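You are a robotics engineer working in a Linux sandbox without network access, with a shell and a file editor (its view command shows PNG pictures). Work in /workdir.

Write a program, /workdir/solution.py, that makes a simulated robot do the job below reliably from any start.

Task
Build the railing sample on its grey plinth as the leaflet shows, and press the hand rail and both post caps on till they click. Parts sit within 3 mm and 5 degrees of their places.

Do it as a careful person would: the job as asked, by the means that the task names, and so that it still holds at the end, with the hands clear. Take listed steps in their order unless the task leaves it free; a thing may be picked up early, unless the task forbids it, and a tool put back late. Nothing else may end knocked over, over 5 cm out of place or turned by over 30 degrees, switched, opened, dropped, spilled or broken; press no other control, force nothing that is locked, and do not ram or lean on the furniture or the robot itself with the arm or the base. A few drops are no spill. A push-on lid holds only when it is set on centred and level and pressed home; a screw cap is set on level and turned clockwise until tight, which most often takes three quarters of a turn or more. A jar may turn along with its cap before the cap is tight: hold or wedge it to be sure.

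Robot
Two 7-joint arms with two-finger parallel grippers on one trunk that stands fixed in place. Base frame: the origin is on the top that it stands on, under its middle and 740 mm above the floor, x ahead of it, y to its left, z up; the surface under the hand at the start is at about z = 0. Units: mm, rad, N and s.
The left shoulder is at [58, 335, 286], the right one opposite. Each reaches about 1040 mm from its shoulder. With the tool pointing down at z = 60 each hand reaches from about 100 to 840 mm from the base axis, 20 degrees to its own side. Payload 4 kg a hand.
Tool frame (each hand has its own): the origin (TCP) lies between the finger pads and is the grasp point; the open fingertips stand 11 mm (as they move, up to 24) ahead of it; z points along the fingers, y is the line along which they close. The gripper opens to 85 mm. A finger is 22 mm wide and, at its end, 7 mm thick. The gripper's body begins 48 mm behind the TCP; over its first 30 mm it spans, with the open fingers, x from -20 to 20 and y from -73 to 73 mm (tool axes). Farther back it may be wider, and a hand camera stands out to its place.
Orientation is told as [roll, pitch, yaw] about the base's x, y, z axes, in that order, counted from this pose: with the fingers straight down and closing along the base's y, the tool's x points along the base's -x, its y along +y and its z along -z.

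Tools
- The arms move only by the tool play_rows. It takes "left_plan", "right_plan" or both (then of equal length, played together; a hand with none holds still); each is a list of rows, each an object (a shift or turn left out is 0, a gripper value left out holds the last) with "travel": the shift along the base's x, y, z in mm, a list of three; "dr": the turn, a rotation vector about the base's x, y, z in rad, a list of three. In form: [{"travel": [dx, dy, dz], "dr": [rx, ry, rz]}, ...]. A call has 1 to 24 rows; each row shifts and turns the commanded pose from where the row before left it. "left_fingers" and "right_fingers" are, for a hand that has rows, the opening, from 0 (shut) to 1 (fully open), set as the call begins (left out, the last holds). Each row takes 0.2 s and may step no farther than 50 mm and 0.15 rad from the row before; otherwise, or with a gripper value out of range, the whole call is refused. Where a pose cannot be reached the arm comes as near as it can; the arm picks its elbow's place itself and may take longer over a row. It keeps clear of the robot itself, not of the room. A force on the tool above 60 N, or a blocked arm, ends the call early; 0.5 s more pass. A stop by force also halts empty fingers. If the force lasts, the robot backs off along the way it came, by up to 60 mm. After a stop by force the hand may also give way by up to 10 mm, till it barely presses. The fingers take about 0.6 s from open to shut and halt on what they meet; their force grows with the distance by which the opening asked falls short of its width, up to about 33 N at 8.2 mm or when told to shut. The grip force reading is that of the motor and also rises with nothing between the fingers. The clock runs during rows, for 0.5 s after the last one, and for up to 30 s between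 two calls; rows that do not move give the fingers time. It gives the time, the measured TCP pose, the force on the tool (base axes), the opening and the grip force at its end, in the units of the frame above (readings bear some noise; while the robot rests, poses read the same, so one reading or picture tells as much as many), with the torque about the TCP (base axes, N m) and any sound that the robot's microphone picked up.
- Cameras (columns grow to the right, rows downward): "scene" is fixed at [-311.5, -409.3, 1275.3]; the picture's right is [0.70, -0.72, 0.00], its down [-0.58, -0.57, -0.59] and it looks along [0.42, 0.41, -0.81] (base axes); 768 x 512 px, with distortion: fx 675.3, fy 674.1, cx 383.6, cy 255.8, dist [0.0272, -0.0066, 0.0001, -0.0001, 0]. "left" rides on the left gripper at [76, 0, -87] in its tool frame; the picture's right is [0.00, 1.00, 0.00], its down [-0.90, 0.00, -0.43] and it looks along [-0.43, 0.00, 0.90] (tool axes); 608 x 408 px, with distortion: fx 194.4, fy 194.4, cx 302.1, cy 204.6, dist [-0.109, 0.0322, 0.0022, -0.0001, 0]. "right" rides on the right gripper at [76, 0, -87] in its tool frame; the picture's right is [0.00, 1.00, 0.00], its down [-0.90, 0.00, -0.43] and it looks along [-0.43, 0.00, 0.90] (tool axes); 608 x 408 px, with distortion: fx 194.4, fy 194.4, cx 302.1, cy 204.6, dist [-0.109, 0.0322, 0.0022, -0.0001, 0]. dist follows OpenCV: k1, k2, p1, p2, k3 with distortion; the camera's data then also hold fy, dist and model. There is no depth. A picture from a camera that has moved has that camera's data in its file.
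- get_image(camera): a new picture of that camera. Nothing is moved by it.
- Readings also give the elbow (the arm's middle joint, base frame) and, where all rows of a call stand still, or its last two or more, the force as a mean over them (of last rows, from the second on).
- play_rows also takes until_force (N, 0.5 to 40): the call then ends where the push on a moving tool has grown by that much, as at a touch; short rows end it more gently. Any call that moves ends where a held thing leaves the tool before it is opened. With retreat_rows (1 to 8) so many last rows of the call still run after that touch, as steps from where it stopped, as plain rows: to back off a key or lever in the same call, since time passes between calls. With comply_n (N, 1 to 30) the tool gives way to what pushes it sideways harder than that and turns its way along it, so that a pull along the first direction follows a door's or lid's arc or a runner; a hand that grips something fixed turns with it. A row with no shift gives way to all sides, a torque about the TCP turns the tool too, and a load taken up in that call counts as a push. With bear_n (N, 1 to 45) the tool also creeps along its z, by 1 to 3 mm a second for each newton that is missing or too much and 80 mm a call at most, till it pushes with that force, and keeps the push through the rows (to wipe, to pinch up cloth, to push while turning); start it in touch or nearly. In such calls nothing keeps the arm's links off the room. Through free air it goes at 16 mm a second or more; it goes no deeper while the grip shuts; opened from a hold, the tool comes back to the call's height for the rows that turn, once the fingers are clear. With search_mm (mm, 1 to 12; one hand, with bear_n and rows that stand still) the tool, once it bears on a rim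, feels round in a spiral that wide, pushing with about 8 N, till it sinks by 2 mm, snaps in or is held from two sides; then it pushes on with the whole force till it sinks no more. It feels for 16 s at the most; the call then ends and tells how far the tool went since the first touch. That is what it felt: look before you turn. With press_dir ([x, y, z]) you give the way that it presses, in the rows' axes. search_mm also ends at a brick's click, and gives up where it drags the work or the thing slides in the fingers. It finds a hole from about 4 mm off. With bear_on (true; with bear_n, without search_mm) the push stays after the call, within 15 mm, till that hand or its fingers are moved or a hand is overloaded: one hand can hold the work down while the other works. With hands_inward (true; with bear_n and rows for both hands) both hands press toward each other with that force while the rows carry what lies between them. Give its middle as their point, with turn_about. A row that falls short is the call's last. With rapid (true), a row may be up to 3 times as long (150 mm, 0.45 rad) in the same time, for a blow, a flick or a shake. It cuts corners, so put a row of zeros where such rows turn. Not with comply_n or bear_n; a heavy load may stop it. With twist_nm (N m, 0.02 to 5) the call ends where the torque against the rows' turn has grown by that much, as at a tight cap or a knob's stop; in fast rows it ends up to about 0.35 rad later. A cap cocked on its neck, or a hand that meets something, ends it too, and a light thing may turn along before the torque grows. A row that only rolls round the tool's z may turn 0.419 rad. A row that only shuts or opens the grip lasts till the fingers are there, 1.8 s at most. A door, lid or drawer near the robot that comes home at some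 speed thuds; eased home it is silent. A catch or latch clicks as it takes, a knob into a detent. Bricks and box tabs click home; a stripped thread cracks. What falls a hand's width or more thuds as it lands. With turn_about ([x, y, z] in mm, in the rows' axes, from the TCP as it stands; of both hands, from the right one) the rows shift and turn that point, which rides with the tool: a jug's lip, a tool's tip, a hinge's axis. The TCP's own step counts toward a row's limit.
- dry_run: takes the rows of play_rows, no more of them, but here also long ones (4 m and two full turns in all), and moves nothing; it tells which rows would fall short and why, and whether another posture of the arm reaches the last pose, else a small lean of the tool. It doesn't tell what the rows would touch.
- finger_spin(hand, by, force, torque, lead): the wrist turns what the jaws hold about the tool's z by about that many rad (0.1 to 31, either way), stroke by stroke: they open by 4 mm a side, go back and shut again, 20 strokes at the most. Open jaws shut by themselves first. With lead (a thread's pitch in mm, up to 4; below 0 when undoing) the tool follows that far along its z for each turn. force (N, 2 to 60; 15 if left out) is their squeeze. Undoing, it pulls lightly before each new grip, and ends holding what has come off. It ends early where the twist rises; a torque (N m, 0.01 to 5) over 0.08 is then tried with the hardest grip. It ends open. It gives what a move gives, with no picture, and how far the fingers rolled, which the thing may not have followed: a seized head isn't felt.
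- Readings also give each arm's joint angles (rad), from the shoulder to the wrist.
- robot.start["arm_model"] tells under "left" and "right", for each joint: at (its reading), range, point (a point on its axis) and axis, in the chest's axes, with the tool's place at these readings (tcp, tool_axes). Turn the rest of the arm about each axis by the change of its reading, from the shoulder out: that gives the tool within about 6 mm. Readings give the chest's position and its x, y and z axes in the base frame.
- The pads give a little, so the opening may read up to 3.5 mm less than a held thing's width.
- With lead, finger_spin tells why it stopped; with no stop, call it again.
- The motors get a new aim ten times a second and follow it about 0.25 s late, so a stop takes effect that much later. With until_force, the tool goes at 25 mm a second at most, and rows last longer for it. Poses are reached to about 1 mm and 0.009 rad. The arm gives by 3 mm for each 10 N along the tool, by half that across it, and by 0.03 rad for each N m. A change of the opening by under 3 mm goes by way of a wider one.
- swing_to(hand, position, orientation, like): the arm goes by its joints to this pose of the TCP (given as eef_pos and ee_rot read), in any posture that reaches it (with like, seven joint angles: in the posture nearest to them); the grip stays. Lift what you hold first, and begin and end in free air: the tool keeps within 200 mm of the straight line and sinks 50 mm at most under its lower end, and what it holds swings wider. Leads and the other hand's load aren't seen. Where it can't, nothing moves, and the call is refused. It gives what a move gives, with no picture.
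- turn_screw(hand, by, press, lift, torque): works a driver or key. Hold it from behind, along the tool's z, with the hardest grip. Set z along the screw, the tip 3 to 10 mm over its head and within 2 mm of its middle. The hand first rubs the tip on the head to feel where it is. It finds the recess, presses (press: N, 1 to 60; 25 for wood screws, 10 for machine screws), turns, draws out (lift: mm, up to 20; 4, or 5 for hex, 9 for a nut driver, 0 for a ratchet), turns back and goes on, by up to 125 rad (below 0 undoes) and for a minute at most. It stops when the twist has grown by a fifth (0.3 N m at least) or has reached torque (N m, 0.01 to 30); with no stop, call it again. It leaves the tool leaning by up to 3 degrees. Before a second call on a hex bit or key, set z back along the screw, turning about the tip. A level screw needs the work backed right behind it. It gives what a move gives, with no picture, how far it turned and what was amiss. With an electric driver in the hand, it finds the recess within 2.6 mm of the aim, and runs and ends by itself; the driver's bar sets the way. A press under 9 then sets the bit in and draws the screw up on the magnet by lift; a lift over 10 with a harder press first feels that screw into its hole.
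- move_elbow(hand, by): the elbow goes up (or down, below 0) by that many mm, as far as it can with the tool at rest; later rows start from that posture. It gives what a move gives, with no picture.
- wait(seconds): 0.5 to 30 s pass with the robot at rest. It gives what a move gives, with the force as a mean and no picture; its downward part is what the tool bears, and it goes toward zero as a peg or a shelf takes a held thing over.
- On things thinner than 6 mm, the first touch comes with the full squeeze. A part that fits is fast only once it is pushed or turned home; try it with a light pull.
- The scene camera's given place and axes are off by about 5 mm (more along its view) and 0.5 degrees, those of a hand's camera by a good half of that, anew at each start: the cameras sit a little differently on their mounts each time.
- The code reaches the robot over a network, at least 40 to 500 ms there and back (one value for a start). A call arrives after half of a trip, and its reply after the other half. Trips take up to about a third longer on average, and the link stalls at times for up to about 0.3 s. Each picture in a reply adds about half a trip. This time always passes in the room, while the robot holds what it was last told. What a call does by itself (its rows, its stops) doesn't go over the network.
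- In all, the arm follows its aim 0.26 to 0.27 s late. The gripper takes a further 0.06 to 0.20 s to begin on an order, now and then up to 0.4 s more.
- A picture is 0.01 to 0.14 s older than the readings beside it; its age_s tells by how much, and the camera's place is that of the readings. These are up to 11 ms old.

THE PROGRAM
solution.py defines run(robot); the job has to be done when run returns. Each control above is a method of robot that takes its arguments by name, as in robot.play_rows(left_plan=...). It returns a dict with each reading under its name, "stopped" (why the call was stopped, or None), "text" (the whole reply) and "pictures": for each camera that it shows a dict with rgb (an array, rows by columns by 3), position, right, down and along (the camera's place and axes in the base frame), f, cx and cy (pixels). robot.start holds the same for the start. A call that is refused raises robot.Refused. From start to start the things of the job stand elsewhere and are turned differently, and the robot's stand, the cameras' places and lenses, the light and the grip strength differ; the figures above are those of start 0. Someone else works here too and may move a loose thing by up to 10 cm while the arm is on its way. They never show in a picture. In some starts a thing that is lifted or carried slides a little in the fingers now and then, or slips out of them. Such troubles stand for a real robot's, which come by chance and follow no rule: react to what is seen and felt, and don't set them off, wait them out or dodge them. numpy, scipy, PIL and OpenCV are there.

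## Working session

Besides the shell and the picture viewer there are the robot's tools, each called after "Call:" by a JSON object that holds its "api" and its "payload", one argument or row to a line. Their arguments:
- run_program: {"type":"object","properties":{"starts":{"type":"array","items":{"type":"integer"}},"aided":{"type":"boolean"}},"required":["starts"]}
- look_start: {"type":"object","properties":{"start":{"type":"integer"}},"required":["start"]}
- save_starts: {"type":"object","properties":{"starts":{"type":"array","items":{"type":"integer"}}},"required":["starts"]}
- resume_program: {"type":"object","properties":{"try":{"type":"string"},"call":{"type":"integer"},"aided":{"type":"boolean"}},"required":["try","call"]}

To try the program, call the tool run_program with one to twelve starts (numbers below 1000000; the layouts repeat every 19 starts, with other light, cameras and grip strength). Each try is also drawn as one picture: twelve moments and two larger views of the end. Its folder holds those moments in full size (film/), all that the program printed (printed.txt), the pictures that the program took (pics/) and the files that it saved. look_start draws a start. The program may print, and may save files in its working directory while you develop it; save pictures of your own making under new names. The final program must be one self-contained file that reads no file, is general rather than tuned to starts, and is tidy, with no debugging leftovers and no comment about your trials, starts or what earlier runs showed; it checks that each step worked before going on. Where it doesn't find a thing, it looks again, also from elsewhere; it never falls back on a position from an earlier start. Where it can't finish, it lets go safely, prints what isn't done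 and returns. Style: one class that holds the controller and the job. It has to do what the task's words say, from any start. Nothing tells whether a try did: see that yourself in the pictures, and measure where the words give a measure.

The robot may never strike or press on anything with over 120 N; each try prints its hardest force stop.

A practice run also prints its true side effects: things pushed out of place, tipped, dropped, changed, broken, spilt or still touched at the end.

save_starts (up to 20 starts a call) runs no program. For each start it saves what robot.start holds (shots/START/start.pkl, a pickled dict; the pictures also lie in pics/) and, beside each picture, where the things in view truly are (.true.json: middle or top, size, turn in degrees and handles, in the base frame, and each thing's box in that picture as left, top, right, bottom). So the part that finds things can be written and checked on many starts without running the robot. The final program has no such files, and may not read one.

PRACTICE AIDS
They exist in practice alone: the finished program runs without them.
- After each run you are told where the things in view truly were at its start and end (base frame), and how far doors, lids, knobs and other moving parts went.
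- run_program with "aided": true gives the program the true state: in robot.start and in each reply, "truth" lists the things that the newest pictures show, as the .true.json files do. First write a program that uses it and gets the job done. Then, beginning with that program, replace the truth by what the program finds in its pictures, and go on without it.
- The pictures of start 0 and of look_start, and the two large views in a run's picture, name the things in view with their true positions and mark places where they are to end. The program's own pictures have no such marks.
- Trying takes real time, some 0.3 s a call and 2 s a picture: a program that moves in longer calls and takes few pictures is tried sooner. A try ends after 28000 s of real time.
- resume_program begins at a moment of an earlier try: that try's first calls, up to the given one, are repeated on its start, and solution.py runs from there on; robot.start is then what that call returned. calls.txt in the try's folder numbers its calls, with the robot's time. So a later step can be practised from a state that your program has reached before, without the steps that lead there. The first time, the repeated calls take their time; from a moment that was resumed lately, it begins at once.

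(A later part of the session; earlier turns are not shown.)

Call:
{"api": "run_program", "payload": {
  "starts": [1,3,4,5,9,12,13,14,15,17]
}}

```text
start 1: the program ran to its end; ended at 1084 s after 329 calls; force stops 0; side effects: none; picture: runs/018_start1/film.png
truly, at the start (base frame, mm): post skirt middle [157.0, 539.0, 9.0], turned -43.0 degrees; post sleeve middle [554.0, -148.0, 95.0], turned 170.0 degrees; foot block middle [574.0, 90.0, 12.0], turned 179.0 degrees; amber post light middle [516.0, -296.0, 21.0], turned 4.0 degrees; post skirt middle [219.0, -380.0, 9.0], turned 44.0 degrees; post sleeve middle [369.0, -356.0, 95.0], turned 115.0 degrees; foot block middle [228.0, -85.0, 12.0], turned 88.0 degrees; amber post light middle [532.0, -20.0, 21.0], turned -51.0 degrees; thick bottom rail middle [384.0, 367.0, 14.0], turned 0.0 degrees; silver top rail middle [403.0, 436.0, 9.0], turned -2.0 degrees; black baluster middle [205.0, -217.0, 71.0], turned -102.0 degrees; black baluster middle [241.0, -224.0, 71.0], turned -102.0 degrees; black baluster middle [276.0, -232.0, 71.0], turned -102.0 degrees; black baluster middle [311.0, -239.0, 71.0], turned -102.0 degrees; black baluster middle [346.0, -247.0, 71.0], turned -102.0 degrees; black baluster middle [381.0, -255.0, 71.0], turned -102.0 degrees
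truly, at the end (base frame, mm): post sleeve middle [387.0, -23.0, 127.0], turned 90.0 degrees; foot block middle [387.0, 175.0, 40.0], turned -180.0 degrees; amber post light middle [516.0, -296.0, 21.0], turned 4.0 degrees; post skirt middle [387.0, -30.0, 37.0], turned 0.0 degrees; post sleeve middle [308.0, 355.0, 49.0], turned 5.0 degrees; foot block middle [387.0, 65.0, 40.0], turned 91.0 degrees; amber post light middle [532.0, -20.0, 21.0], turned -51.0 degrees; thick bottom rail middle [384.0, 365.0, 14.0], turned 1.0 degrees; silver top rail middle [405.0, 456.0, 9.0], turned -11.0 degrees; black baluster middle [237.0, -100.0, 71.0], turned -103.0 degrees; black baluster middle [269.0, -101.0, 71.0], turned -91.0 degrees; black baluster middle [307.0, -113.0, 71.0], turned -109.0 degrees; black baluster middle [340.0, -114.0, 71.0], turned -111.0 degrees; black baluster middle [378.0, -126.0, 71.0], turned -91.0 degrees; black baluster middle [413.0, -132.0, 71.0], turned -93.0 degrees; black baluster middle [450.0, -137.0, 71.0], turned -93.0 degrees
Trying again: the block is not where it was.
Trying again: test drop.
Trying again: the left arm finds no free way.
Trying again: the left arm finds no free way.
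Trying again: the left arm finds no free way.
Trying again: the left arm finds no free way.
Trying again: the left arm finds no free way.
Trying again: the left arm finds no free way.
Trying again: the left arm finds no free way.
Giving up: the left arm finds no free way.
Not set on: 1 x sleeve, 1 x bottom rail, 7 x baluster, 1 x top rail, 1 x hand rail, 2 x light, 2 x cap.
built 5 cpu 829

start 3: the program ran to its end; ended at 343 s after 90 calls; force stops 0; side effects: none; picture: runs/018_start3/film.png
truly, at the start (base frame, mm): post skirt middle [204.0, 81.0, 9.0], turned 168.0 degrees; post sleeve middle [522.0, -61.0, 95.0], turned -23.0 degrees; foot block middle [127.0, 107.0, 12.0], turned 95.0 degrees; amber post light middle [254.0, -171.0, 21.0], turned -118.0 degrees; post skirt middle [144.0, -85.0, 9.0], turned -163.0 degrees; post sleeve middle [616.0, -198.0, 95.0], turned -4.0 degrees; foot block middle [221.0, 246.0, 12.0], turned 97.0 degrees; amber post light middle [253.0, -2.0, 21.0], turned 163.0 degrees; thick bottom rail middle [403.0, 360.0, 14.0], turned 5.0 degrees; silver top rail middle [406.0, 419.0, 9.0], turned 1.0 degrees; black baluster middle [255.0, -275.0, 71.0], turned -100.0 degrees; black baluster middle [290.0, -282.0, 71.0], turned -100.0 degrees; black baluster middle [326.0, -288.0, 71.0], turned -100.0 degrees; black baluster middle [361.0, -294.0, 71.0], turned -100.0 degrees; black baluster middle [396.0, -301.0, 71.0], turned -100.0 degrees; black baluster middle [432.0, -307.0, 71.0], turned -100.0 degrees
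truly, at the end (base frame, mm): post skirt middle [387.0, 266.0, 39.0], turned -179.0 degrees; post sleeve middle [522.0, -61.0, 95.0], turned -23.0 degrees; foot block middle [127.0, 107.0, 12.0], turned 95.0 degrees; amber post light middle [254.0, -171.0, 21.0], turned -118.0 degrees; post skirt middle [386.0, -30.0, 37.0], turned -90.0 degrees; post sleeve middle [616.0, -198.0, 95.0], turned -4.0 degrees; foot block middle [221.0, 246.0, 12.0], turned 97.0 degrees; amber post light middle [253.0, -2.0, 21.0], turned 163.0 degrees; thick bottom rail middle [403.0, 360.0, 14.0], turned 5.0 degrees; silver top rail middle [406.0, 419.0, 9.0], turned 1.0 degrees; black baluster middle [255.0, -275.0, 71.0], turned -100.0 degrees; black baluster middle [290.0, -282.0, 71.0], turned -100.0 degrees; black baluster middle [326.0, -288.0, 71.0], turned -100.0 degrees; black baluster middle [361.0, -294.0, 71.0], turned -100.0 degrees; black baluster middle [396.0, -301.0, 71.0], turned -100.0 degrees; black baluster middle [432.0, -307.0, 71.0], turned -100.0 degrees
Trying again: test drop.
Trying again: no grasp suits the skirt.
Trying again: no grasp suits the skirt.
Trying again: no grasp suits the skirt.
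Trying again: no grasp suits the skirt.
Trying again: no grasp suits the skirt.
Trying again: no grasp suits the skirt.
Trying again: no grasp suits the skirt.
Giving up: no grasp suits the skirt.
Not set on: 1 x skirt, 2 x block, 2 x sleeve, 1 x bottom rail, 7 x baluster, 1 x top rail, 1 x hand rail, 2 x light, 2 x cap.
built 1 cpu 152

start 4: the program ran to its end; ended at 1160 s after 661 calls; force stops 0; side effects: none; picture: runs/018_start4/film.png
truly, at the start (base frame, mm): post skirt middle [259.0, 147.0, 9.0], turned -142.0 degrees; post sleeve middle [512.0, 134.0, 95.0], turned 123.0 degrees; foot block middle [151.0, 313.0, 12.0], turned -94.0 degrees; amber post light middle [138.0, -13.0, 21.0], turned 34.0 degrees; post skirt middle [134.0, -124.0, 9.0], turned -151.0 degrees; post sleeve middle [479.0, -109.0, 95.0], turned -66.0 degrees; foot block middle [506.0, 297.0, 12.0], turned 153.0 degrees; amber post light middle [263.0, -51.0, 21.0], turned 46.0 degrees; thick bottom rail middle [388.0, 442.0, 14.0], turned -1.0 degrees; silver top rail middle [407.0, 488.0, 9.0], turned 0.0 degrees; black baluster middle [282.0, -203.0, 71.0], turned -91.0 degrees; black baluster middle [318.0, -203.0, 71.0], turned -91.0 degrees; black baluster middle [354.0, -204.0, 71.0], turned -91.0 degrees; black baluster middle [390.0, -205.0, 71.0], turned -91.0 degrees; black baluster middle [426.0, -206.0, 71.0], turned -91.0 degrees; black baluster middle [462.0, -206.0, 71.0], turned -91.0 degrees
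truly, at the end (base frame, mm): post skirt middle [387.0, 21.0, 37.0], turned 180.0 degrees; post sleeve middle [387.0, 27.0, 127.0], turned 90.0 degrees; foot block middle [388.0, 225.0, 40.0], turned 180.0 degrees; amber post light middle [138.0, -13.0, 21.0], turned 34.0 degrees; post skirt middle [388.0, 320.0, 37.0], turned -90.0 degrees; post sleeve middle [389.0, 314.0, 127.0], turned -90.0 degrees; foot block middle [387.0, 116.0, 40.0], turned 90.0 degrees; amber post light middle [263.0, -51.0, 21.0], turned 46.0 degrees; thick bottom rail middle [388.0, 171.0, 65.0], turned -90.0 degrees; silver top rail middle [387.0, 159.0, 211.0], turned -91.0 degrees; black baluster middle [389.0, 264.0, 120.0], turned -115.0 degrees; black baluster middle [388.0, 171.0, 120.0], turned -38.0 degrees; black baluster middle [388.0, 78.0, 120.0], turned -32.0 degrees; black baluster middle [388.0, 109.0, 120.0], turned -25.0 degrees; black baluster middle [388.0, 140.0, 120.0], turned -19.0 degrees; black baluster middle [388.0, 202.0, 120.0], turned -4.0 degrees
Trying again: test drop.
Trying again: the plinth is not where it was.
Trying again: the top rail does not go on.
Trying again: there is no room to put the top rail down.
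Trying again: there is no room to put the top rail down.
Trying again: there is no room to put the top rail down.
Trying again: there is no room to put the top rail down.
Trying again: there is no room to put the top rail down.
Trying again: there is no room to put the top rail down.
Giving up: there is no room to put the top rail down.
Not set on: 1 x top rail, 1 x hand rail, 2 x light, 2 x cap.
built 14 cpu 174

start 5: the program ran to its end; ended at 844 s after 425 calls; force stops 0; side effects: none; picture: runs/018_start5/film.png
truly, at the start (base frame, mm): post skirt middle [265.0, -5.0, 9.0], turned 130.0 degrees; post sleeve middle [650.0, 52.0, 95.0], turned -4.0 degrees; foot block middle [159.0, 117.0, 12.0], turned -28.0 degrees; amber post light middle [577.0, -49.0, 21.0], turned 170.0 degrees; post skirt middle [115.0, -218.0, 9.0], turned -172.0 degrees; post sleeve middle [482.0, -178.0, 95.0], turned 11.0 degrees; foot block middle [496.0, 167.0, 12.0], turned -139.0 degrees; amber post light middle [247.0, 80.0, 21.0], turned -10.0 degrees; thick bottom rail middle [376.0, 309.0, 14.0], turned -2.0 degrees; silver top rail middle [382.0, 362.0, 9.0], turned -1.0 degrees; black baluster middle [235.0, -338.0, 71.0], turned -103.0 degrees; black baluster middle [271.0, -346.0, 71.0], turned -103.0 degrees; black baluster middle [306.0, -353.0, 71.0], turned -103.0 degrees; black baluster middle [341.0, -361.0, 71.0], turned -103.0 degrees; black baluster middle [376.0, -369.0, 71.0], turned -103.0 degrees; black baluster middle [411.0, -377.0, 71.0], turned -103.0 degrees
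truly, at the end (base frame, mm): post skirt middle [387.0, -80.0, 37.0], turned -90.0 degrees; post sleeve middle [387.0, 214.0, 127.0], turned -91.0 degrees; foot block middle [387.0, 16.0, 40.0], turned -90.0 degrees; amber post light middle [577.0, -49.0, 21.0], turned 170.0 degrees; post skirt middle [386.0, 221.0, 37.0], turned -90.0 degrees; post sleeve middle [387.0, -73.0, 127.0], turned 90.0 degrees; foot block middle [386.0, 126.0, 40.0], turned -90.0 degrees; amber post light middle [247.0, 80.0, 21.0], turned -10.0 degrees; thick bottom rail middle [386.0, 69.0, 65.0], turned -90.0 degrees; silver top rail middle [382.0, 362.0, 9.0], turned -1.0 degrees; black baluster middle [235.0, -338.0, 71.0], turned -103.0 degrees; black baluster middle [270.0, -346.0, 71.0], turned -103.0 degrees; black baluster middle [306.0, -353.0, 71.0], turned -103.0 degrees; black baluster middle [386.0, 100.0, 120.0], turned -38.0 degrees; black baluster middle [376.0, -369.0, 71.0], turned -103.0 degrees; black baluster middle [504.0, -406.0, 24.0], turned 77.0 degrees
Trying again: test drop.
Trying again: the skirt slipped out of the fingers.
Trying again: the right arm was held up on its way.
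Trying again: the right arm was held up on its way.
Trying again: the right arm was held up on its way.
Trying again: the right arm was held up on its way.
Trying again: the right arm was held up on its way.
Trying again: the right arm was held up on its way.
Trying again: the right arm was held up on its way.
Trying again: the right arm was held up on its way.
Trying again: the right arm was held up on its way.
Trying again: the right arm was held up on its way.
Trying again: the right arm was held up on its way.
Trying again: the right arm was held up on its way.
Trying again: the right arm was held up on its way.
Giving up: the right arm was held up on its way.
Not set on: 5 x baluster, 1 x top rail, 1 x hand rail, 2 x light, 2 x cap.
built 9 cpu 120

start 9: the program ran to its end; ended at 421 s after 224 calls; force stops 0; side effects: none; picture: runs/018_start9/film.png
truly, at the start (base frame, mm): post skirt middle [134.0, 232.0, 9.0], turned 4.0 degrees; post sleeve middle [493.0, 37.0, 95.0], turned 165.0 degrees; foot block middle [222.0, 298.0, 12.0], turned -98.0 degrees; amber post light middle [160.0, -125.0, 21.0], turned -14.0 degrees; post skirt middle [194.0, 104.0, 9.0], turned 172.0 degrees; post sleeve middle [163.0, -298.0, 95.0], turned -65.0 degrees; foot block middle [302.0, 67.0, 12.0], turned -142.0 degrees; amber post light middle [230.0, -124.0, 21.0], turned 3.0 degrees; thick bottom rail middle [395.0, 423.0, 14.0], turned -4.0 degrees; silver top rail middle [358.0, 491.0, 9.0], turned -2.0 degrees; black baluster middle [353.0, -129.0, 71.0], turned -89.0 degrees; black baluster middle [389.0, -129.0, 71.0], turned -89.0 degrees; black baluster middle [425.0, -129.0, 71.0], turned -89.0 degrees; black baluster middle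 [461.0, -128.0, 71.0], turned -89.0 degrees; black baluster middle [497.0, -128.0, 71.0], turned -89.0 degrees; black baluster middle [533.0, -127.0, 71.0], turned -89.0 degrees
truly, at the end (base frame, mm): post skirt middle [387.0, 321.0, 37.0], turned 0.0 degrees; post sleeve middle [387.0, 27.0, 127.0], turned 90.0 degrees; foot block middle [387.0, 115.0, 40.0], turned -90.0 degrees; amber post light middle [160.0, -125.0, 21.0], turned -14.0 degrees; post skirt middle [387.0, 20.0, 37.0], turned 91.0 degrees; post sleeve middle [234.0, 333.0, 95.0], turned -90.0 degrees; foot block middle [387.0, 226.0, 40.0], turned -90.0 degrees; amber post light middle [230.0, -124.0, 21.0], turned 3.0 degrees; thick bottom rail middle [395.0, 423.0, 14.0], turned -4.0 degrees; silver top rail middle [358.0, 491.0, 9.0], turned -2.0 degrees; black baluster middle [353.0, -129.0, 71.0], turned -89.0 degrees; black baluster middle [389.0, -129.0, 71.0], turned -89.0 degrees; black baluster middle [425.0, -129.0, 71.0], turned -89.0 degrees; black baluster middle [461.0, -128.0, 71.0], turned -89.0 degrees; black baluster middle [497.0, -128.0, 71.0], turned -89.0 degrees; black baluster middle [533.0, -127.0, 71.0], turned -89.0 degrees
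Trying again: the left arm was held up on its way.
Trying again: the left arm was held up on its way.
Trying again: the left arm was held up on its way.
Trying again: the left arm was held up on its way.
Trying again: the left arm was held up on its way.
Trying again: the left arm was held up on its way.
Trying again: the left arm was held up on its way.
Trying again: the left arm was held up on its way.
Giving up: the left arm was held up on its way.
Not set on: 1 x sleeve, 1 x bottom rail, 7 x baluster, 1 x top rail, 1 x hand rail, 2 x light, 2 x cap.
built 5 cpu 70

start 12: the program ran to its end; ended at 314 s after 139 calls; force stops 0; side effects: none; picture: runs/018_start12/film.png
truly, at the start (base frame, mm): post skirt middle [207.0, 492.0, 9.0], turned 178.0 degrees; post sleeve middle [138.0, -160.0, 95.0], turned -71.0 degrees; foot block middle [447.0, 399.0, 12.0], turned -17.0 degrees; amber post light middle [80.0, 144.0, 21.0], turned -141.0 degrees; post skirt middle [404.0, 53.0, 9.0], turned 81.0 degrees; post sleeve middle [605.0, 149.0, 95.0], turned 82.0 degrees; foot block middle [457.0, 334.0, 12.0], turned 80.0 degrees; amber post light middle [171.0, 314.0, 21.0], turned 83.0 degrees; thick bottom rail middle [353.0, 573.0, 14.0], turned 1.0 degrees; silver top rail middle [314.0, 646.0, 9.0], turned 2.0 degrees; black baluster middle [300.0, -105.0, 71.0], turned -78.0 degrees; black baluster middle [335.0, -98.0, 71.0], turned -78.0 degrees; black baluster middle [370.0, -90.0, 71.0], turned -78.0 degrees; black baluster middle [405.0, -83.0, 71.0], turned -78.0 degrees; black baluster middle [441.0, -75.0, 71.0], turned -78.0 degrees; black baluster middle [476.0, -68.0, 71.0], turned -78.0 degrees
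truly, at the end (base frame, mm): post skirt middle [338.0, 469.0, 37.0], turned 180.0 degrees; post sleeve middle [138.0, -160.0, 95.0], turned -71.0 degrees; foot block middle [337.0, 375.0, 40.0], turned 0.0 degrees; amber post light middle [80.0, 144.0, 21.0], turned -141.0 degrees; post skirt middle [337.0, 170.0, 37.0], turned 90.0 degrees; post sleeve middle [605.0, 149.0, 95.0], turned 82.0 degrees; foot block middle [409.0, 278.0, 12.0], turned 49.0 degrees; amber post light middle [171.0, 314.0, 21.0], turned 83.0 degrees; thick bottom rail middle [353.0, 573.0, 14.0], turned 1.0 degrees; silver top rail middle [314.0, 646.0, 9.0], turned 2.0 degrees; black baluster middle [300.0, -105.0, 71.0], turned -78.0 degrees; black baluster middle [335.0, -98.0, 71.0], turned -78.0 degrees; black baluster middle [370.0, -90.0, 71.0], turned -78.0 degrees; black baluster middle [405.0, -83.0, 71.0], turned -78.0 degrees; black baluster middle [441.0, -75.0, 71.0], turned -78.0 degrees; black baluster middle [476.0, -68.0, 71.0], turned -78.0 degrees
Trying again: test drop.
Trying again: no grasp suits the block.
Trying again: no grasp suits the block.
Trying again: no grasp suits the block.
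Trying again: no grasp suits the block.
Trying again: no grasp suits the block.
Trying again: no grasp suits the block.
Trying again: no grasp suits the block.
Giving up: no grasp suits the block.
Not set on: 1 x block, 2 x sleeve, 1 x bottom rail, 7 x baluster, 1 x top rail, 1 x hand rail, 2 x light, 2 x cap.
built 3 cpu 98

start 13: the program ran to its end; ended at 797 s after 472 calls; force stops 0; side effects: none; picture: runs/018_start13/film.png
truly, at the start (base frame, mm): post skirt middle [47.0, 715.0, 9.0], turned 20.0 degrees; post sleeve middle [231.0, 181.0, 95.0], turned -180.0 degrees; foot block middle [87.0, 516.0, 12.0], turned 45.0 degrees; amber post light middle [-9.0, 433.0, 21.0], turned 179.0 degrees; post skirt middle [180.0, 319.0, 9.0], turned -119.0 degrees; post sleeve middle [492.0, 527.0, 95.0], turned 3.0 degrees; foot block middle [144.0, 549.0, 12.0], turned -46.0 degrees; amber post light middle [183.0, 88.0, 21.0], turned -51.0 degrees; thick bottom rail middle [340.0, 791.0, 14.0], turned -1.0 degrees; silver top rail middle [352.0, 857.0, 9.0], turned -1.0 degrees; black baluster middle [343.0, 152.0, 71.0], turned -112.0 degrees; black baluster middle [376.0, 139.0, 71.0], turned -112.0 degrees; black baluster middle [410.0, 126.0, 71.0], turned -112.0 degrees; black baluster middle [443.0, 112.0, 71.0], turned -112.0 degrees; black baluster middle [476.0, 99.0, 71.0], turned -112.0 degrees; black baluster middle [510.0, 86.0, 71.0], turned -112.0 degrees
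truly, at the end (base frame, mm): post skirt middle [336.0, 670.0, 37.0], turned 0.0 degrees; post sleeve middle [337.0, 377.0, 127.0], turned 90.0 degrees; foot block middle [337.0, 466.0, 40.0], turned 90.0 degrees; amber post light middle [-9.0, 433.0, 21.0], turned 179.0 degrees; post skirt middle [337.0, 370.0, 37.0], turned -90.0 degrees; post sleeve middle [337.0, 663.0, 127.0], turned -91.0 degrees; foot block middle [337.0, 575.0, 40.0], turned -90.0 degrees; thick bottom rail middle [336.0, 520.0, 65.0], turned -90.0 degrees; silver top rail middle [332.0, 515.0, 210.0], turned -90.0 degrees; black baluster middle [335.0, 613.0, 120.0], turned -27.0 degrees; black baluster middle [336.0, 582.0, 120.0], turned -29.0 degrees; black baluster middle [336.0, 550.0, 120.0], turned -27.0 degrees; black baluster middle [336.0, 488.0, 120.0], turned -34.0 degrees; post cap middle [55.0, 604.0, 13.0], turned 172.0 degrees; post cap middle [136.0, 758.0, 13.0], turned 171.0 degrees; brown hand rail middle [140.0, 928.0, 11.0], turned 177.0 degrees
Trying again: the plinth is not where it was.
Trying again: there is no room to put the top rail down.
Trying again: there is no room to put the top rail down.
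Trying again: there is no room to put the top rail down.
Trying again: there is no room to put the top rail down.
Trying again: there is no room to put the top rail down.
Trying again: there is no room to put the top rail down.
Giving up: there is no room to put the top rail down.
Not set on: 1 x top rail, 1 x hand rail, 2 x light, 2 x cap.
built 14 cpu 106

start 14: the program ran to its end; ended at 2388 s after 1388 calls; force stops 0; side effects: none; picture: runs/018_start14/film.png
truly, at the start (base frame, mm): post skirt middle [204.0, 254.0, 9.0], turned 94.0 degrees; post sleeve middle [154.0, -181.0, 95.0], turned 56.0 degrees; foot block middle [230.0, 64.0, 12.0], turned -107.0 degrees; amber post light middle [209.0, -64.0, 21.0], turned 148.0 degrees; post skirt middle [211.0, 141.0, 9.0], turned 49.0 degrees; post sleeve middle [442.0, -31.0, 95.0], turned 19.0 degrees; foot block middle [133.0, -19.0, 12.0], turned 118.0 degrees; amber post light middle [73.0, -73.0, 21.0], turned 160.0 degrees; thick bottom rail middle [263.0, 360.0, 14.0], turned -179.0 degrees; silver top rail middle [330.0, 424.0, 9.0], turned -7.0 degrees; black baluster middle [363.0, -316.0, 71.0], turned -71.0 degrees; black baluster middle [397.0, -304.0, 71.0], turned -71.0 degrees; black baluster middle [431.0, -293.0, 71.0], turned -71.0 degrees; black baluster middle [465.0, -281.0, 71.0], turned -71.0 degrees; black baluster middle [499.0, -269.0, 71.0], turned -71.0 degrees; black baluster middle [533.0, -258.0, 71.0], turned -71.0 degrees
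truly, at the end (base frame, mm): post skirt middle [333.0, -31.0, 39.0], turned 0.0 degrees; post sleeve middle [321.0, -140.0, 95.0], turned 180.0 degrees; foot block middle [338.0, 64.0, 40.0], turned -90.0 degrees; amber post light middle [209.0, -64.0, 21.0], turned 148.0 degrees; post skirt middle [337.0, 269.0, 37.0], turned 0.0 degrees; post sleeve middle [337.0, 263.0, 127.0], turned -90.0 degrees; foot block middle [338.0, 174.0, 40.0], turned 90.0 degrees; amber post light middle [73.0, -73.0, 21.0], turned 160.0 degrees; thick bottom rail middle [263.0, 360.0, 14.0], turned -179.0 degrees; silver top rail middle [329.0, 414.0, 9.0], turned -1.0 degrees; black baluster middle [363.0, -316.0, 71.0], turned -71.0 degrees; black baluster middle [397.0, -304.0, 71.0], turned -71.0 degrees; black baluster middle [431.0, -293.0, 71.0], turned -71.0 degrees; black baluster middle [465.0, -281.0, 71.0], turned -71.0 degrees; black baluster middle [499.0, -269.0, 71.0], turned -71.0 degrees; black baluster middle [533.0, -258.0, 71.0], turned -71.0 degrees
Trying again: the fingers did not get round the block.
Trying again: the sleeve does not go on.
Trying again: the sleeve does not go on.
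Trying again: the sleeve does not go on.
Trying again: the sleeve does not go on.
Trying again: the sleeve does not go on.
Trying again: the sleeve does not go on.
Trying again: the sleeve does not go on.
Trying again: the plinth is not where it was.
Giving up: the right arm was held up on its way.
Not set on: 1 x sleeve, 1 x bottom rail, 7 x baluster, 1 x top rail, 1 x hand rail, 2 x light, 2 x cap.
built 5 cpu 208

start 15: the program ran to its end; ended at 1243 s after 693 calls; force stops 0; side effects: none; picture: runs/018_start15/film.png
truly, at the start (base frame, mm): post skirt middle [89.0, 235.0, 9.0], turned -167.0 degrees; post sleeve middle [227.0, 183.0, 95.0], turned 55.0 degrees; foot block middle [217.0, 287.0, 12.0], turned -124.0 degrees; amber post light middle [272.0, 8.0, 21.0], turned -35.0 degrees; post skirt middle [132.0, -46.0, 9.0], turned -109.0 degrees; post sleeve middle [259.0, 103.0, 95.0], turned -11.0 degrees; foot block middle [498.0, 48.0, 12.0], turned 16.0 degrees; amber post light middle [299.0, -214.0, 21.0], turned 13.0 degrees; thick bottom rail middle [387.0, 409.0, 14.0], turned -1.0 degrees; silver top rail middle [373.0, 491.0, 9.0], turned 4.0 degrees; black baluster middle [434.0, -267.0, 71.0], turned -60.0 degrees; black baluster middle [465.0, -249.0, 71.0], turned -60.0 degrees; black baluster middle [496.0, -231.0, 71.0], turned -60.0 degrees; black baluster middle [527.0, -212.0, 71.0], turned -60.0 degrees; black baluster middle [558.0, -194.0, 71.0], turned -60.0 degrees; black baluster middle [589.0, -176.0, 71.0], turned -60.0 degrees
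truly, at the end (base frame, mm): 
Trying again: test drop.
Trying again: the left arm finds no free way.
Trying again: test drop.
Trying again: test drop.
Trying again: test drop.
Trying again: the plinth is not where it was.
Trying again: the top rail did not stay where it was set.
Trying again: the place is out of the right arm's reach.
Trying again: there is no room to put the top rail down.
Trying again: there is no room to put the top rail down.
Trying again: there is no room to put the top rail down.
Trying again: there is no room to put the top rail down.
Giving up: there is no room to put the top rail down.
Not set on: 1 x top rail, 1 x hand rail, 2 x light, 2 x cap.
built 14 cpu 259

start 17: the program ran to its end; ended at 1207 s after 670 calls; force stops 0; side effects: none; picture: runs/018_start17/film.png
truly, at the start (base frame, mm): post skirt middle [502.0, 434.0, 9.0], turned 108.0 degrees; post sleeve middle [572.0, 274.0, 95.0], turned -70.0 degrees; foot block middle [482.0, 316.0, 12.0], turned 67.0 degrees; amber post light middle [161.0, 402.0, 21.0], turned 158.0 degrees; post skirt middle [191.0, 587.0, 9.0], turned -130.0 degrees; post sleeve middle [238.0, 265.0, 95.0], turned -154.0 degrees; foot block middle [215.0, 480.0, 12.0], turned 37.0 degrees; amber post light middle [77.0, 224.0, 21.0], turned 15.0 degrees; thick bottom rail middle [368.0, 715.0, 14.0], turned 1.0 degrees; silver top rail middle [403.0, 801.0, 9.0], turned -2.0 degrees; black baluster middle [214.0, 19.0, 71.0], turned -67.0 degrees; black baluster middle [247.0, 34.0, 71.0], turned -67.0 degrees; black baluster middle [280.0, 48.0, 71.0], turned -67.0 degrees; black baluster middle [314.0, 62.0, 71.0], turned -67.0 degrees; black baluster middle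 [347.0, 76.0, 71.0], turned -67.0 degrees; black baluster middle [380.0, 91.0, 71.0], turned -67.0 degrees
truly, at the end (base frame, mm): post skirt middle [388.0, 620.0, 37.0], turned 91.0 degrees; post sleeve middle [388.0, 614.0, 127.0], turned -90.0 degrees; foot block middle [388.0, 415.0, 40.0], turned 90.0 degrees; amber post light middle [388.0, 321.0, 231.0], turned -180.0 degrees; post skirt middle [388.0, 321.0, 37.0], turned 90.0 degrees; post sleeve middle [388.0, 327.0, 127.0], turned 90.0 degrees; foot block middle [388.0, 525.0, 40.0], turned 1.0 degrees; amber post light middle [387.0, 621.0, 231.0], turned 0.0 degrees; thick bottom rail middle [388.0, 471.0, 65.0], turned -90.0 degrees; silver top rail middle [388.0, 471.0, 177.0], turned -90.0 degrees; black baluster middle [387.0, 564.0, 120.0], turned 1.0 degrees; black baluster middle [388.0, 533.0, 120.0], turned 3.0 degrees; black baluster middle [388.0, 502.0, 120.0], turned 7.0 degrees; black baluster middle [388.0, 471.0, 120.0], turned -4.0 degrees; black baluster middle [388.0, 440.0, 120.0], turned 0.0 degrees; black baluster middle [388.0, 409.0, 120.0], turned -5.0 degrees
Trying again: test drop.
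Trying again: test drop.
Trying again: test drop.
The railing is built.
built 20 cpu 191
```

```bash
cd /workdir; ls; wc -l src/*.py; cat src/a_head.py src/b_shapes.py
```

```text
__pycache__
base.py
build.py
core.py
devshapes.py
dv.py
ed.py
ex.py
ex2.py
geo.py
kin0.py
m1.pkl
m1.py
m2.pkl
m2.py
m3.py
m4.pkl
m4.py
mont.py
pics
runs
shots
solution.py
src
src_old
src_v2
src_v3
start0
t1.py
t10.py
t11.py
t12.py
t13.py
t14.py
t15.py
t16.py
t2.py
t3.py
t4.py
t5.py
t6.py
t7.py
t8.py
t9.py
v
x_dev.py
x_noise.py
x_survey.py
x_t.py
   91 src/a_head.py
  274 src/b_shapes.py
  147 src/c_vision.py
  188 src/d_find.py
  173 src/e_arm.py
  221 src/f_motion.py
  263 src/g_seeing.py
  171 src/h_plan.py
  247 src/i_handle.py
 1775 total
"""Build the railing sample on its plinth, in the order of the leaflet.

Every part is described by a small edge model.  The hand cameras find the parts by fitting these
models to their pictures; the arms then set them on with guarded, force-checked moves.
Lengths are in mm, angles in rad, forces in N, and poses are 4 x 4 matrices in the base frame.
"""
import contextlib
import functools
import heapq
import itertools
import math
from types import SimpleNamespace

import cv2
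import numpy as np
from scipy import ndimage
from scipy.spatial.transform import Rotation

UP = np.array([0.0, 0.0, 1.0])
DOWN_AXES = np.diag([-1.0, 1.0, -1.0])
CORNERS = np.array(list(itertools.product((-1, 1), repeat=3)))
NO_BOXES = np.zeros((0, 15))
HANDS = ("left", "right")
OPEN = 85.0
CELL = 2.5  # the grid on which the table is searched
MARGIN = 15.0  # the gap that a moving hand keeps to everything else

# The kit's measures: heights over the table for the plinth, over its own foot for a sleeve.
PLINTH_TOP, POST_FOOT, PIN_TOP, STUB_TOP = 28.0, 32.0, 38.0, 125.5
LOWER_SHELF, UPPER_SHELF, SLEEVE_TOP, RACK_FLOOR = 20.0, 136.0, 190.0, 8.0
POST_X, PIN_X, HOLE_PITCH, RACK_PITCH = 150.0, 55.0, 30.8, 36.0

# How far a pose may be off in a fit: three deviations of shift and three of turn.
ON_TABLE = np.array([20, 20, 0.01, 1e-4, 1e-4, 0.3])
LEANING = np.array([20, 20, 10, 0.2, 0.2, 0.3])


class Trouble(Exception):
    """A step did not go as it should."""


# ---------------------------------------------------------------------------- poses

def unit(v):
    return v / (np.linalg.norm(v, axis=-1, keepdims=True) + 1e-12)


def turn(rotvec):
    return cv2.Rodrigues(np.asarray(rotvec, float))[0]


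def turn_between(a, b):
    """The rotation vector, in the outer frame, that turns pose a to pose b."""
    return Rotation.from_matrix(b[:3, :3] @ a[:3, :3].T).as_rotvec()


def pose(place=(0, 0, 0), axes=None, yaw=0.0):
    out = np.eye(4)
    out[:3, :3] = turn(UP * yaw) if axes is None else axes
    out[:3, 3] = place
    return out


def inverse(p):
    return pose(-p[:3, :3].T @ p[:3, 3], p[:3, :3].T)


def apply(p, points):
    return np.asarray(points, float) @ p[:3, :3].T + p[:3, 3]


def nudged(p, shift=(0, 0, 0), rotvec=(0, 0, 0)):
    """The pose shifted, and turned about its own origin, along the outer frame's axes."""
    return pose(p[:3, 3] + shift, turn(rotvec) @ p[:3, :3])


def raised(p, by):
    return nudged(p, UP * by)


def distance(a, b):
    return math.dist(a[:3, 3], b[:3, 3])


def yaw_of(p):
    return math.atan2(p[1, 0], p[0, 0])


def wrap(angle, period=2 * math.pi):
    return (angle + period / 2) % period - period / 2


# ---------------------------------------------------------------------------- models of the parts

def loft(levels, at=(0, 0), sides=4, hole=False, rings=None, upright=True):
    """Edges of an upright solid, or hole, given by its levels (z, half length, half width).

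    An edge is (start, end, normal of one face, normal of the other, whether the surface is smooth there).
    """
    angles = (np.arange(sides) + 0.5) * 2 * math.pi / sides
    corners = np.c_[np.cos(angles), np.sin(angles)] * (math.sqrt(2) if sides == 4 else 1)
    loops = [np.c_[corners * (hx, hy) + at, np.full(sides, z)] for z, hx, hy in levels]
    walls = [unit(np.cross(np.roll(a, -1, 0) - a, b - a)) * (-1 if hole else 1) for a, b in zip(loops, loops[1:])]
    faces = [np.tile(-UP, (sides, 1))] + walls + [np.tile(UP, (sides, 1))]
    edges = [(loops[k][i], loops[k][(i + 1) % sides], faces[k][i], faces[k + 1][i], False)
             for k in (range(len(loops)) if rings is None else rings) for i in range(sides)]
    if upright and not hole:
        edges += [(loops[k][i], loops[k + 1][i], wall[i - 1], wall[i], sides > 4)
                  for k, wall in enumerate(walls) for i in range(sides)]
    return edges


def slab(z0, z1, hx, hy=None, at=(0, 0)):
    """A box as a row of middle, half sizes and axes."""
    return [at[0], at[1], (z0 + z1) / 2, hx, hx if hy is None else hy, (z1 - z0) / 2, 1, 0, 0, 0, 1, 0, 0, 0, 1]


def placed(boxes, at):
    boxes = np.asarray(boxes, float)
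    return np.c_[apply(at, boxes[:, :3]), boxes[:, 3:6], (at[:3, :3] @ boxes[:, 6:].reshape(-1, 3, 3)).reshape(-1, 9)]


def grown(boxes, by):
    return boxes + np.r_[0, 0, 0, by, by, by, np.zeros(9)]


def block(z0, z1, hx, hy=None, **more):
    hy = hx if hy is None else hy
    return loft([(z0, hx, hy), (z1, hx, hy)], **more)


def bore(z0, z1, radius, x=0.0, rings=(1,)):
    return block(z0, z1, radius, at=(x, 0), sides=12, hole=True, rings=rings)


def tube_walls(height, outer, inner):
    mid, half = (outer + inner) / 2, (outer - inner) / 2
    return [slab(0, height, *sizes, at=at) for s in (-1, 1)
            for sizes, at in (((half, outer), (s * mid, 0)), ((outer, half), (0, s * mid)))]


def make_shape(edges, boxes, spacing, turns):
    """Points along the edges, the boxes that fill the part, and how many turns about z leave it alike."""
    points, tangents, normals, smooth, lengths = [], [], [], [], []
    for a, b, n1, n2, is_smooth in edges:
        length = np.linalg.norm(b - a)
        count = max(1, round(length / spacing))
        trim = min(1.0, length / 4)
        for s in trim + (np.arange(count) + 0.5) / count * (length - 2 * trim):
            points.append(a + (b - a) * s / length)
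            tangents.append((b - a) / length)
            normals.append((n1, n2))
            smooth.append(is_smooth)
            lengths.append(length / count)
    boxes = np.array(boxes, float)
    inner = np.vstack([box[:3] + CORNERS / 2 * box[3:6] @ box[6:].reshape(3, 3).T for box in boxes])
    return SimpleNamespace(points=np.array(points), tangents=np.array(tangents), normals=np.array(normals),
                           smooth=np.array(smooth), lengths=np.array(lengths), boxes=boxes, inner=inner, turns=turns)


def plinth_shape():
    edges, boxes = block(0, PLINTH_TOP, 199.4, 49.4), [slab(0, PLINTH_TOP, 199.4, 49.4)]
    for side in (-1, 1):
        post, pin = (side * POST_X, 0), (side * PIN_X, 0)
        edges += loft([(POST_FOOT, 17.3, 17.3), (119.4, 17.3, 17.3), (STUB_TOP, 13.6, 13.6)], at=post)
        edges += block(PLINTH_TOP, POST_FOOT, 20.8, at=post, upright=False)
        edges += loft([(PLINTH_TOP, 3.5, 3.5), (PIN_TOP - 2, 3.5, 3.5), (PIN_TOP, 1.9, 1.9)], at=pin, sides=12)
        boxes += [slab(PLINTH_TOP, 119.4, 17.3, at=post), slab(119.4, STUB_TOP, 13.6, at=post),
                  slab(PLINTH_TOP, PIN_TOP, 2.4, at=pin)]
    return make_shape(edges, boxes, 6, 2)


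def sleeve_shape():
    edges = block(0, SLEEVE_TOP, 21.9) + block(0, SLEEVE_TOP, 18.15, hole=True, rings=(1,))
    boxes = tube_walls(SLEEVE_TOP, 21.9, 18.15)
    for shelf in (LOWER_SHELF, UPPER_SHELF):
        edges += block(shelf - 4, shelf + 12, 7, 18, at=(29, 0), rings=(0,))
        boxes += [slab(shelf - 4, shelf, 7, 18, at=(29, 0))]
        boxes += [slab(shelf, shelf + 12, 7, 1.2, at=(29, side * 16.8)) for side in (-1, 1)]
    return make_shape(edges, boxes, 5, 1)


def rail_shape(height):
    holes = [edge for k in range(-3, 4) for edge in bore(0, height, 7.7, k * HOLE_PITCH)]
    return make_shape(block(0, height, 127, 14) + holes, [slab(0, height, 127, 14)], 6, 2)


def part_shapes():
    card = pose((0, 0, 135), turn((0, -math.pi / 3, 0)))
    card_edges = [(apply(card, a), apply(card, b), card[:3, :3] @ n1, card[:3, :3] @ n2, False)
                  for a, b, n1, n2, _ in block(-2, 0, 150, 210, rings=(1,), upright=False)]
    return {
        "plinth": plinth_shape(),
        "leaflet": make_shape(card_edges, placed([slab(-160, 0, 150, 210)], card), 12, 1),
        "rack": make_shape(block(0, 30, 128.2, 25.6), [slab(0, 30, 128.2, 25.6)], 6, 2),
        "sleeve": sleeve_shape(),
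        "bottom rail": rail_shape(27),
        "top rail": rail_shape(18),
        "hand rail": make_shape(block(14, 21.2, 126, 21) + block(0, 14, 112, 17.5, rings=(0,)),
                                [slab(14, 21.2, 126, 21), slab(0, 14, 112, 17.5)], 6, 2),
        "light": make_shape(block(0, 12, 17.2, rings=(0,)) + block(12, 34, 21.8) + block(34, 41, 12.3),
                            [slab(0, 12, 17.2), slab(12, 34, 21.8), slab(34, 41, 12.3)], 4, 4),
        "cap": make_shape(loft([(0, 26.9, 26.9), (13.5, 26.9, 26.9), (25.5, 4.2, 4.2)]),
                          [slab(0, 13.5, 26.9), slab(13.5, 19.5, 15), slab(19.5, 25.5, 4.2)], 4, 4),
        "skirt": make_shape(block(0, 18, 27.9) + block(0, 18, 22.9, hole=True), tube_walls(18, 27.9, 22.9), 4, 4),
        "block": make_shape(block(0, 24, 11) + bore(0, 24, 4.3, rings=(0, 1)), [slab(0, 24, 11)], 3, 4),
        "baluster": make_shape(loft([(0, 4.8, 4.8), (3, 6.9, 6.9), (123, 6.9, 6.9), (126, 4.8, 4.8)], sides=16),
                               [slab(0, 124, 6.4, 2.6), slab(0, 124, 2.6, 6.4), slab(0, 126, 4.8)], 6, 12),
    }


SHAPES = part_shapes()


def finger_reach(opening):
    """How far the fingertips stand ahead of the TCP."""
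    return math.sqrt(57.5 ** 2 - (opening / 2 - 5.5) ** 2) - 33


def finger_boxes(opening):
    """The fingers and their links in the tool's frame."""
    tip, gap = finger_reach(opening), opening / 2
    boxes = [slab(-95, -46, 20, 62 + 11 * opening / 85)]
    for back, front, thick, wide in ((14, 0, 8, 11), (28, 14, 11, 11), (38, 28, 17, 13), (tip + 46, 38, 31, 19)):
        boxes += [slab(tip - back, tip - front, wide, thick / 2, at=(0, s * (gap + thick / 2))) for s in (-1, 1)]
    return np.array(boxes)


# How many there are of each, and its colour in a picture in which the table reads 100, 100, 100.
KIT = {"plinth": (1, (133, 112, 117)), "leaflet": (1, (195, 166, 176)), "hand rail": (1, (83, 52, 43)),
       "bottom rail": (1, (164, 140, 147)), "top rail": (1, (101, 88, 93)), "rack": (1, (140, 101, 77)),
       "sleeve": (2, (150, 126, 126)), "light": (2, (123, 100, 89)), "skirt": (2, (172, 150, 160)),
       "cap": (2, (228, 195, 206)), "block": (2, (196, 170, 182)), "baluster": (7, (45, 38, 38))}


def new_thing(kind, at, doubt=ON_TABLE):
    return SimpleNamespace(kind=kind, shape=SHAPES[kind], pose=at, doubt=doubt, doubt_axes=np.eye(3), built=False)


def changed(thing, **changes):
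    return SimpleNamespace(**{**vars(thing), **changes})


def boxes_of(things):
    return np.vstack([NO_BOXES] + [placed(thing.shape.boxes, thing.pose) for thing in things])


def joined(things):
    """One thing made of all these, in the frame of the first."""
    frames = [inverse(things[0].pose) @ thing.pose for thing in things]
    parts = [(apply(frame, shape.points), shape.tangents @ frame[:3, :3].T, shape.normals @ frame[:3, :3].T,
              shape.smooth, shape.lengths, placed(shape.boxes, frame), apply(frame, shape.inner))
             for frame, shape in zip(frames, (thing.shape for thing in things))]
    names = ("points", "tangents", "normals", "smooth", "lengths", "boxes", "inner")
    return changed(things[0], shape=SimpleNamespace(**dict(zip(names, map(np.concatenate, zip(*parts))))))


def corners_of(boxes):
    return boxes[:, None, :3] + CORNERS * boxes[:, None, 3:6] @ boxes[:, 6:].reshape(-1, 3, 3).transpose(0, 2, 1)


def heights_of(boxes):
    """The lowest and the highest point of the boxes."""
    heights = corners_of(boxes)[..., 2]
    return heights.min(), heights.max()


@functools.cache
def symmetries(kind):
    """The changes of a part's frame that leave the part as it is."""
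    shape = SHAPES[kind]
    turns = [pose(yaw=k * 2 * math.pi / shape.turns) for k in range(shape.turns)]
    flip = pose(UP * heights_of(shape.boxes)[1], DOWN_AXES)
    return turns + [flip @ each for each in turns if kind in ("skirt", "block", "baluster")]


def resting(kind, axes):
    """The part turned like this, with its lowest point on the table and its middle over the origin."""
    points = SHAPES[kind].points @ axes.T
    return pose(np.r_[-(points.min(0) + points.max(0))[:2] / 2, -points[:, 2].min()], axes)


@functools.cache
def fallen_poses(kind):
    """The other ways than upright in which a part can rest on a flat top."""
    quarter = math.pi / 2
    tilts = {"sleeve": [(quarter, 0), (-quarter, 0), (0, quarter), (0, -quarter)], "baluster": [(0, quarter)],
             "block": [(0, quarter)], "skirt": [(0, quarter)], "light": [(0, quarter), (0, math.pi)],
             "cap": [(0, quarter), (0, math.pi - 0.49), (0, math.pi)], "bottom rail": [(quarter, 0)],
             "top rail": [(quarter, 0)], "hand rail": [(math.pi, 0)]}
    return [resting(kind, turn((*tilt, 0))) for tilt in tilts.get(kind, [])]


@functools.cache
def leaning_poses(kind):
    """The ways in which a part can lean on something, in steps that move its ends by about a finger's width."""
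    step = min(0.35, 32 / np.ptp(SHAPES[kind].points, axis=0).max())
    last = {"sleeve": 2.2, "light": math.pi, "cap": math.pi}.get(kind, 0.7 if "rail" in kind else math.pi / 2)
    axes = [(0, 1, 0), (0, -1, 0), (1, 0, 0), (-1, 0, 0)][:4 if kind == "sleeve" else kind in HOLDS]
    return [resting(kind, turn(np.multiply(axis, tilt))) for axis in axes for tilt in np.arange(step, last, step)]


# How each part is held: the width between the fingers, and how low on the part the fingertips may reach.
HOLDS = {"skirt": (56, 4), "block": (22, 8), "sleeve": (44, 156), "bottom rail": (28, 6), "baluster": (14, 93),
         "top rail": (28, 3), "hand rail": (42, 5), "light": (44, 16), "cap": (54, 2.5)}

# The leaflet's steps: the part, what it is set on, its seats there (x, z, yaw), and the heights over
# a seat at which it has to find its way into, onto or between something.
STEPS = [("skirt", "plinth", [(-POST_X, PLINTH_TOP, 0), (POST_X, PLINTH_TOP, 0)], (98, 4)),
         ("block", "plinth", [(-PIN_X, PLINTH_TOP, 0), (PIN_X, PLINTH_TOP, 0)], (10,)),
         ("sleeve", "plinth", [(-POST_X, POST_FOOT, 0), (POST_X, POST_FOOT, math.pi)], (94, 14)),
         ("bottom rail", "plinth", [(0, POST_FOOT + LOWER_SHELF, 0)], (12,)),
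         ("baluster", "bottom rail", [(k * HOLE_PITCH, 5, 0) for k in range(-3, 4)], (22,)),
         ("top rail", "plinth", [(0, POST_FOOT + UPPER_SHELF, 0)], (54, 15)),
         ("hand rail", "top rail", [(0, 8, 0)], (32, 10)),
         ("light", "sleeve", [(0, SLEEVE_TOP - 12, 0)], (12,)),
         ("cap", "light", [(0, 34, 0)], (7,))]
SNAPPING = ("hand rail", "cap")


def grasp_pose(kind, pitch, offset):
    """The tool's pose in the part's frame, pitched about the line on which the fingers close."""
    width, lowest = HOLDS[kind]
    axes = turn((0, pitch, 0)) @ DOWN_AXES
    tip = np.array([offset + 6 * axes[0, 2], 0, lowest + 11 * abs(math.sin(pitch))])
    return pose(tip - finger_reach(width - 2) * axes[:, 2], axes)


@functools.cache
def grasps_of(kind, upright):
    """The ways to hold a part, as (cost, grasp); a positive pitch raises the camera's side."""
    styles = [(pitch, 0) for pitch in (0, 0.2, 0.4, 0.6, 0.8)]
    if kind == "skirt":
        styles += [(0.5, 16), (0.6, 12), (0.7, 7)]
    if "rail" in kind:
        styles += [(pitch, offset) for pitch in (0, 0.3) for offset in (-50, -25, 25, 50)]
    elif not upright:
        styles = [(pitch, max(0, 6 * math.sin(pitch) + 11 * abs(math.cos(pitch)) + 2.6 - HOLDS[kind][0] / 2))
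                  for pitch in np.arange(0.4, 2.8, 0.195)]
    styles = {(pitch * (6 - side) + abs(offset) / 20, side * pitch, side * offset)
              for pitch, offset in styles for side in (1, -1)}
    return [(cost, pose(yaw=quarter * math.pi / 2) @ grasp_pose(kind, pitch, offset))
            for cost, pitch, offset in sorted(styles) for quarter in range(0, 4, 2 if "rail" in kind else 1)]


def new_seat(kind, host, offset, entries, final):
    """A place for a part, with its ways in as (height, yaw): the bottom rail turns in under the upper brackets."""
    ways = [[(entries[0] + 22, 0)]]
    if final and kind == "bottom rail":
        ways = [[(190, yaw), (24, yaw), (24, 0)] for yaw in (0.4, -0.4)]
    return SimpleNamespace(host=host, offset=offset, pose=host.pose @ offset, entries=entries, ways=ways, final=final)


def over_seat(seat, height, yaw=0.0):
    return nudged(seat.pose, UP * height, UP * yaw)


def poses_between(poses, step):
    """Poses along the straight lines that join these."""
    out = [poses[0]]
    for a, b in zip(poses, poses[1:]):
        shift, spin = b[:3, 3] - a[:3, 3], turn_between(a, b)
        count = int(max(np.linalg.norm(shift), 150 * np.linalg.norm(spin)) / step) + 1
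        out += [nudged(a, shift * k / count, spin * k / count) for k in range(1, count + 1)]
    return out
```

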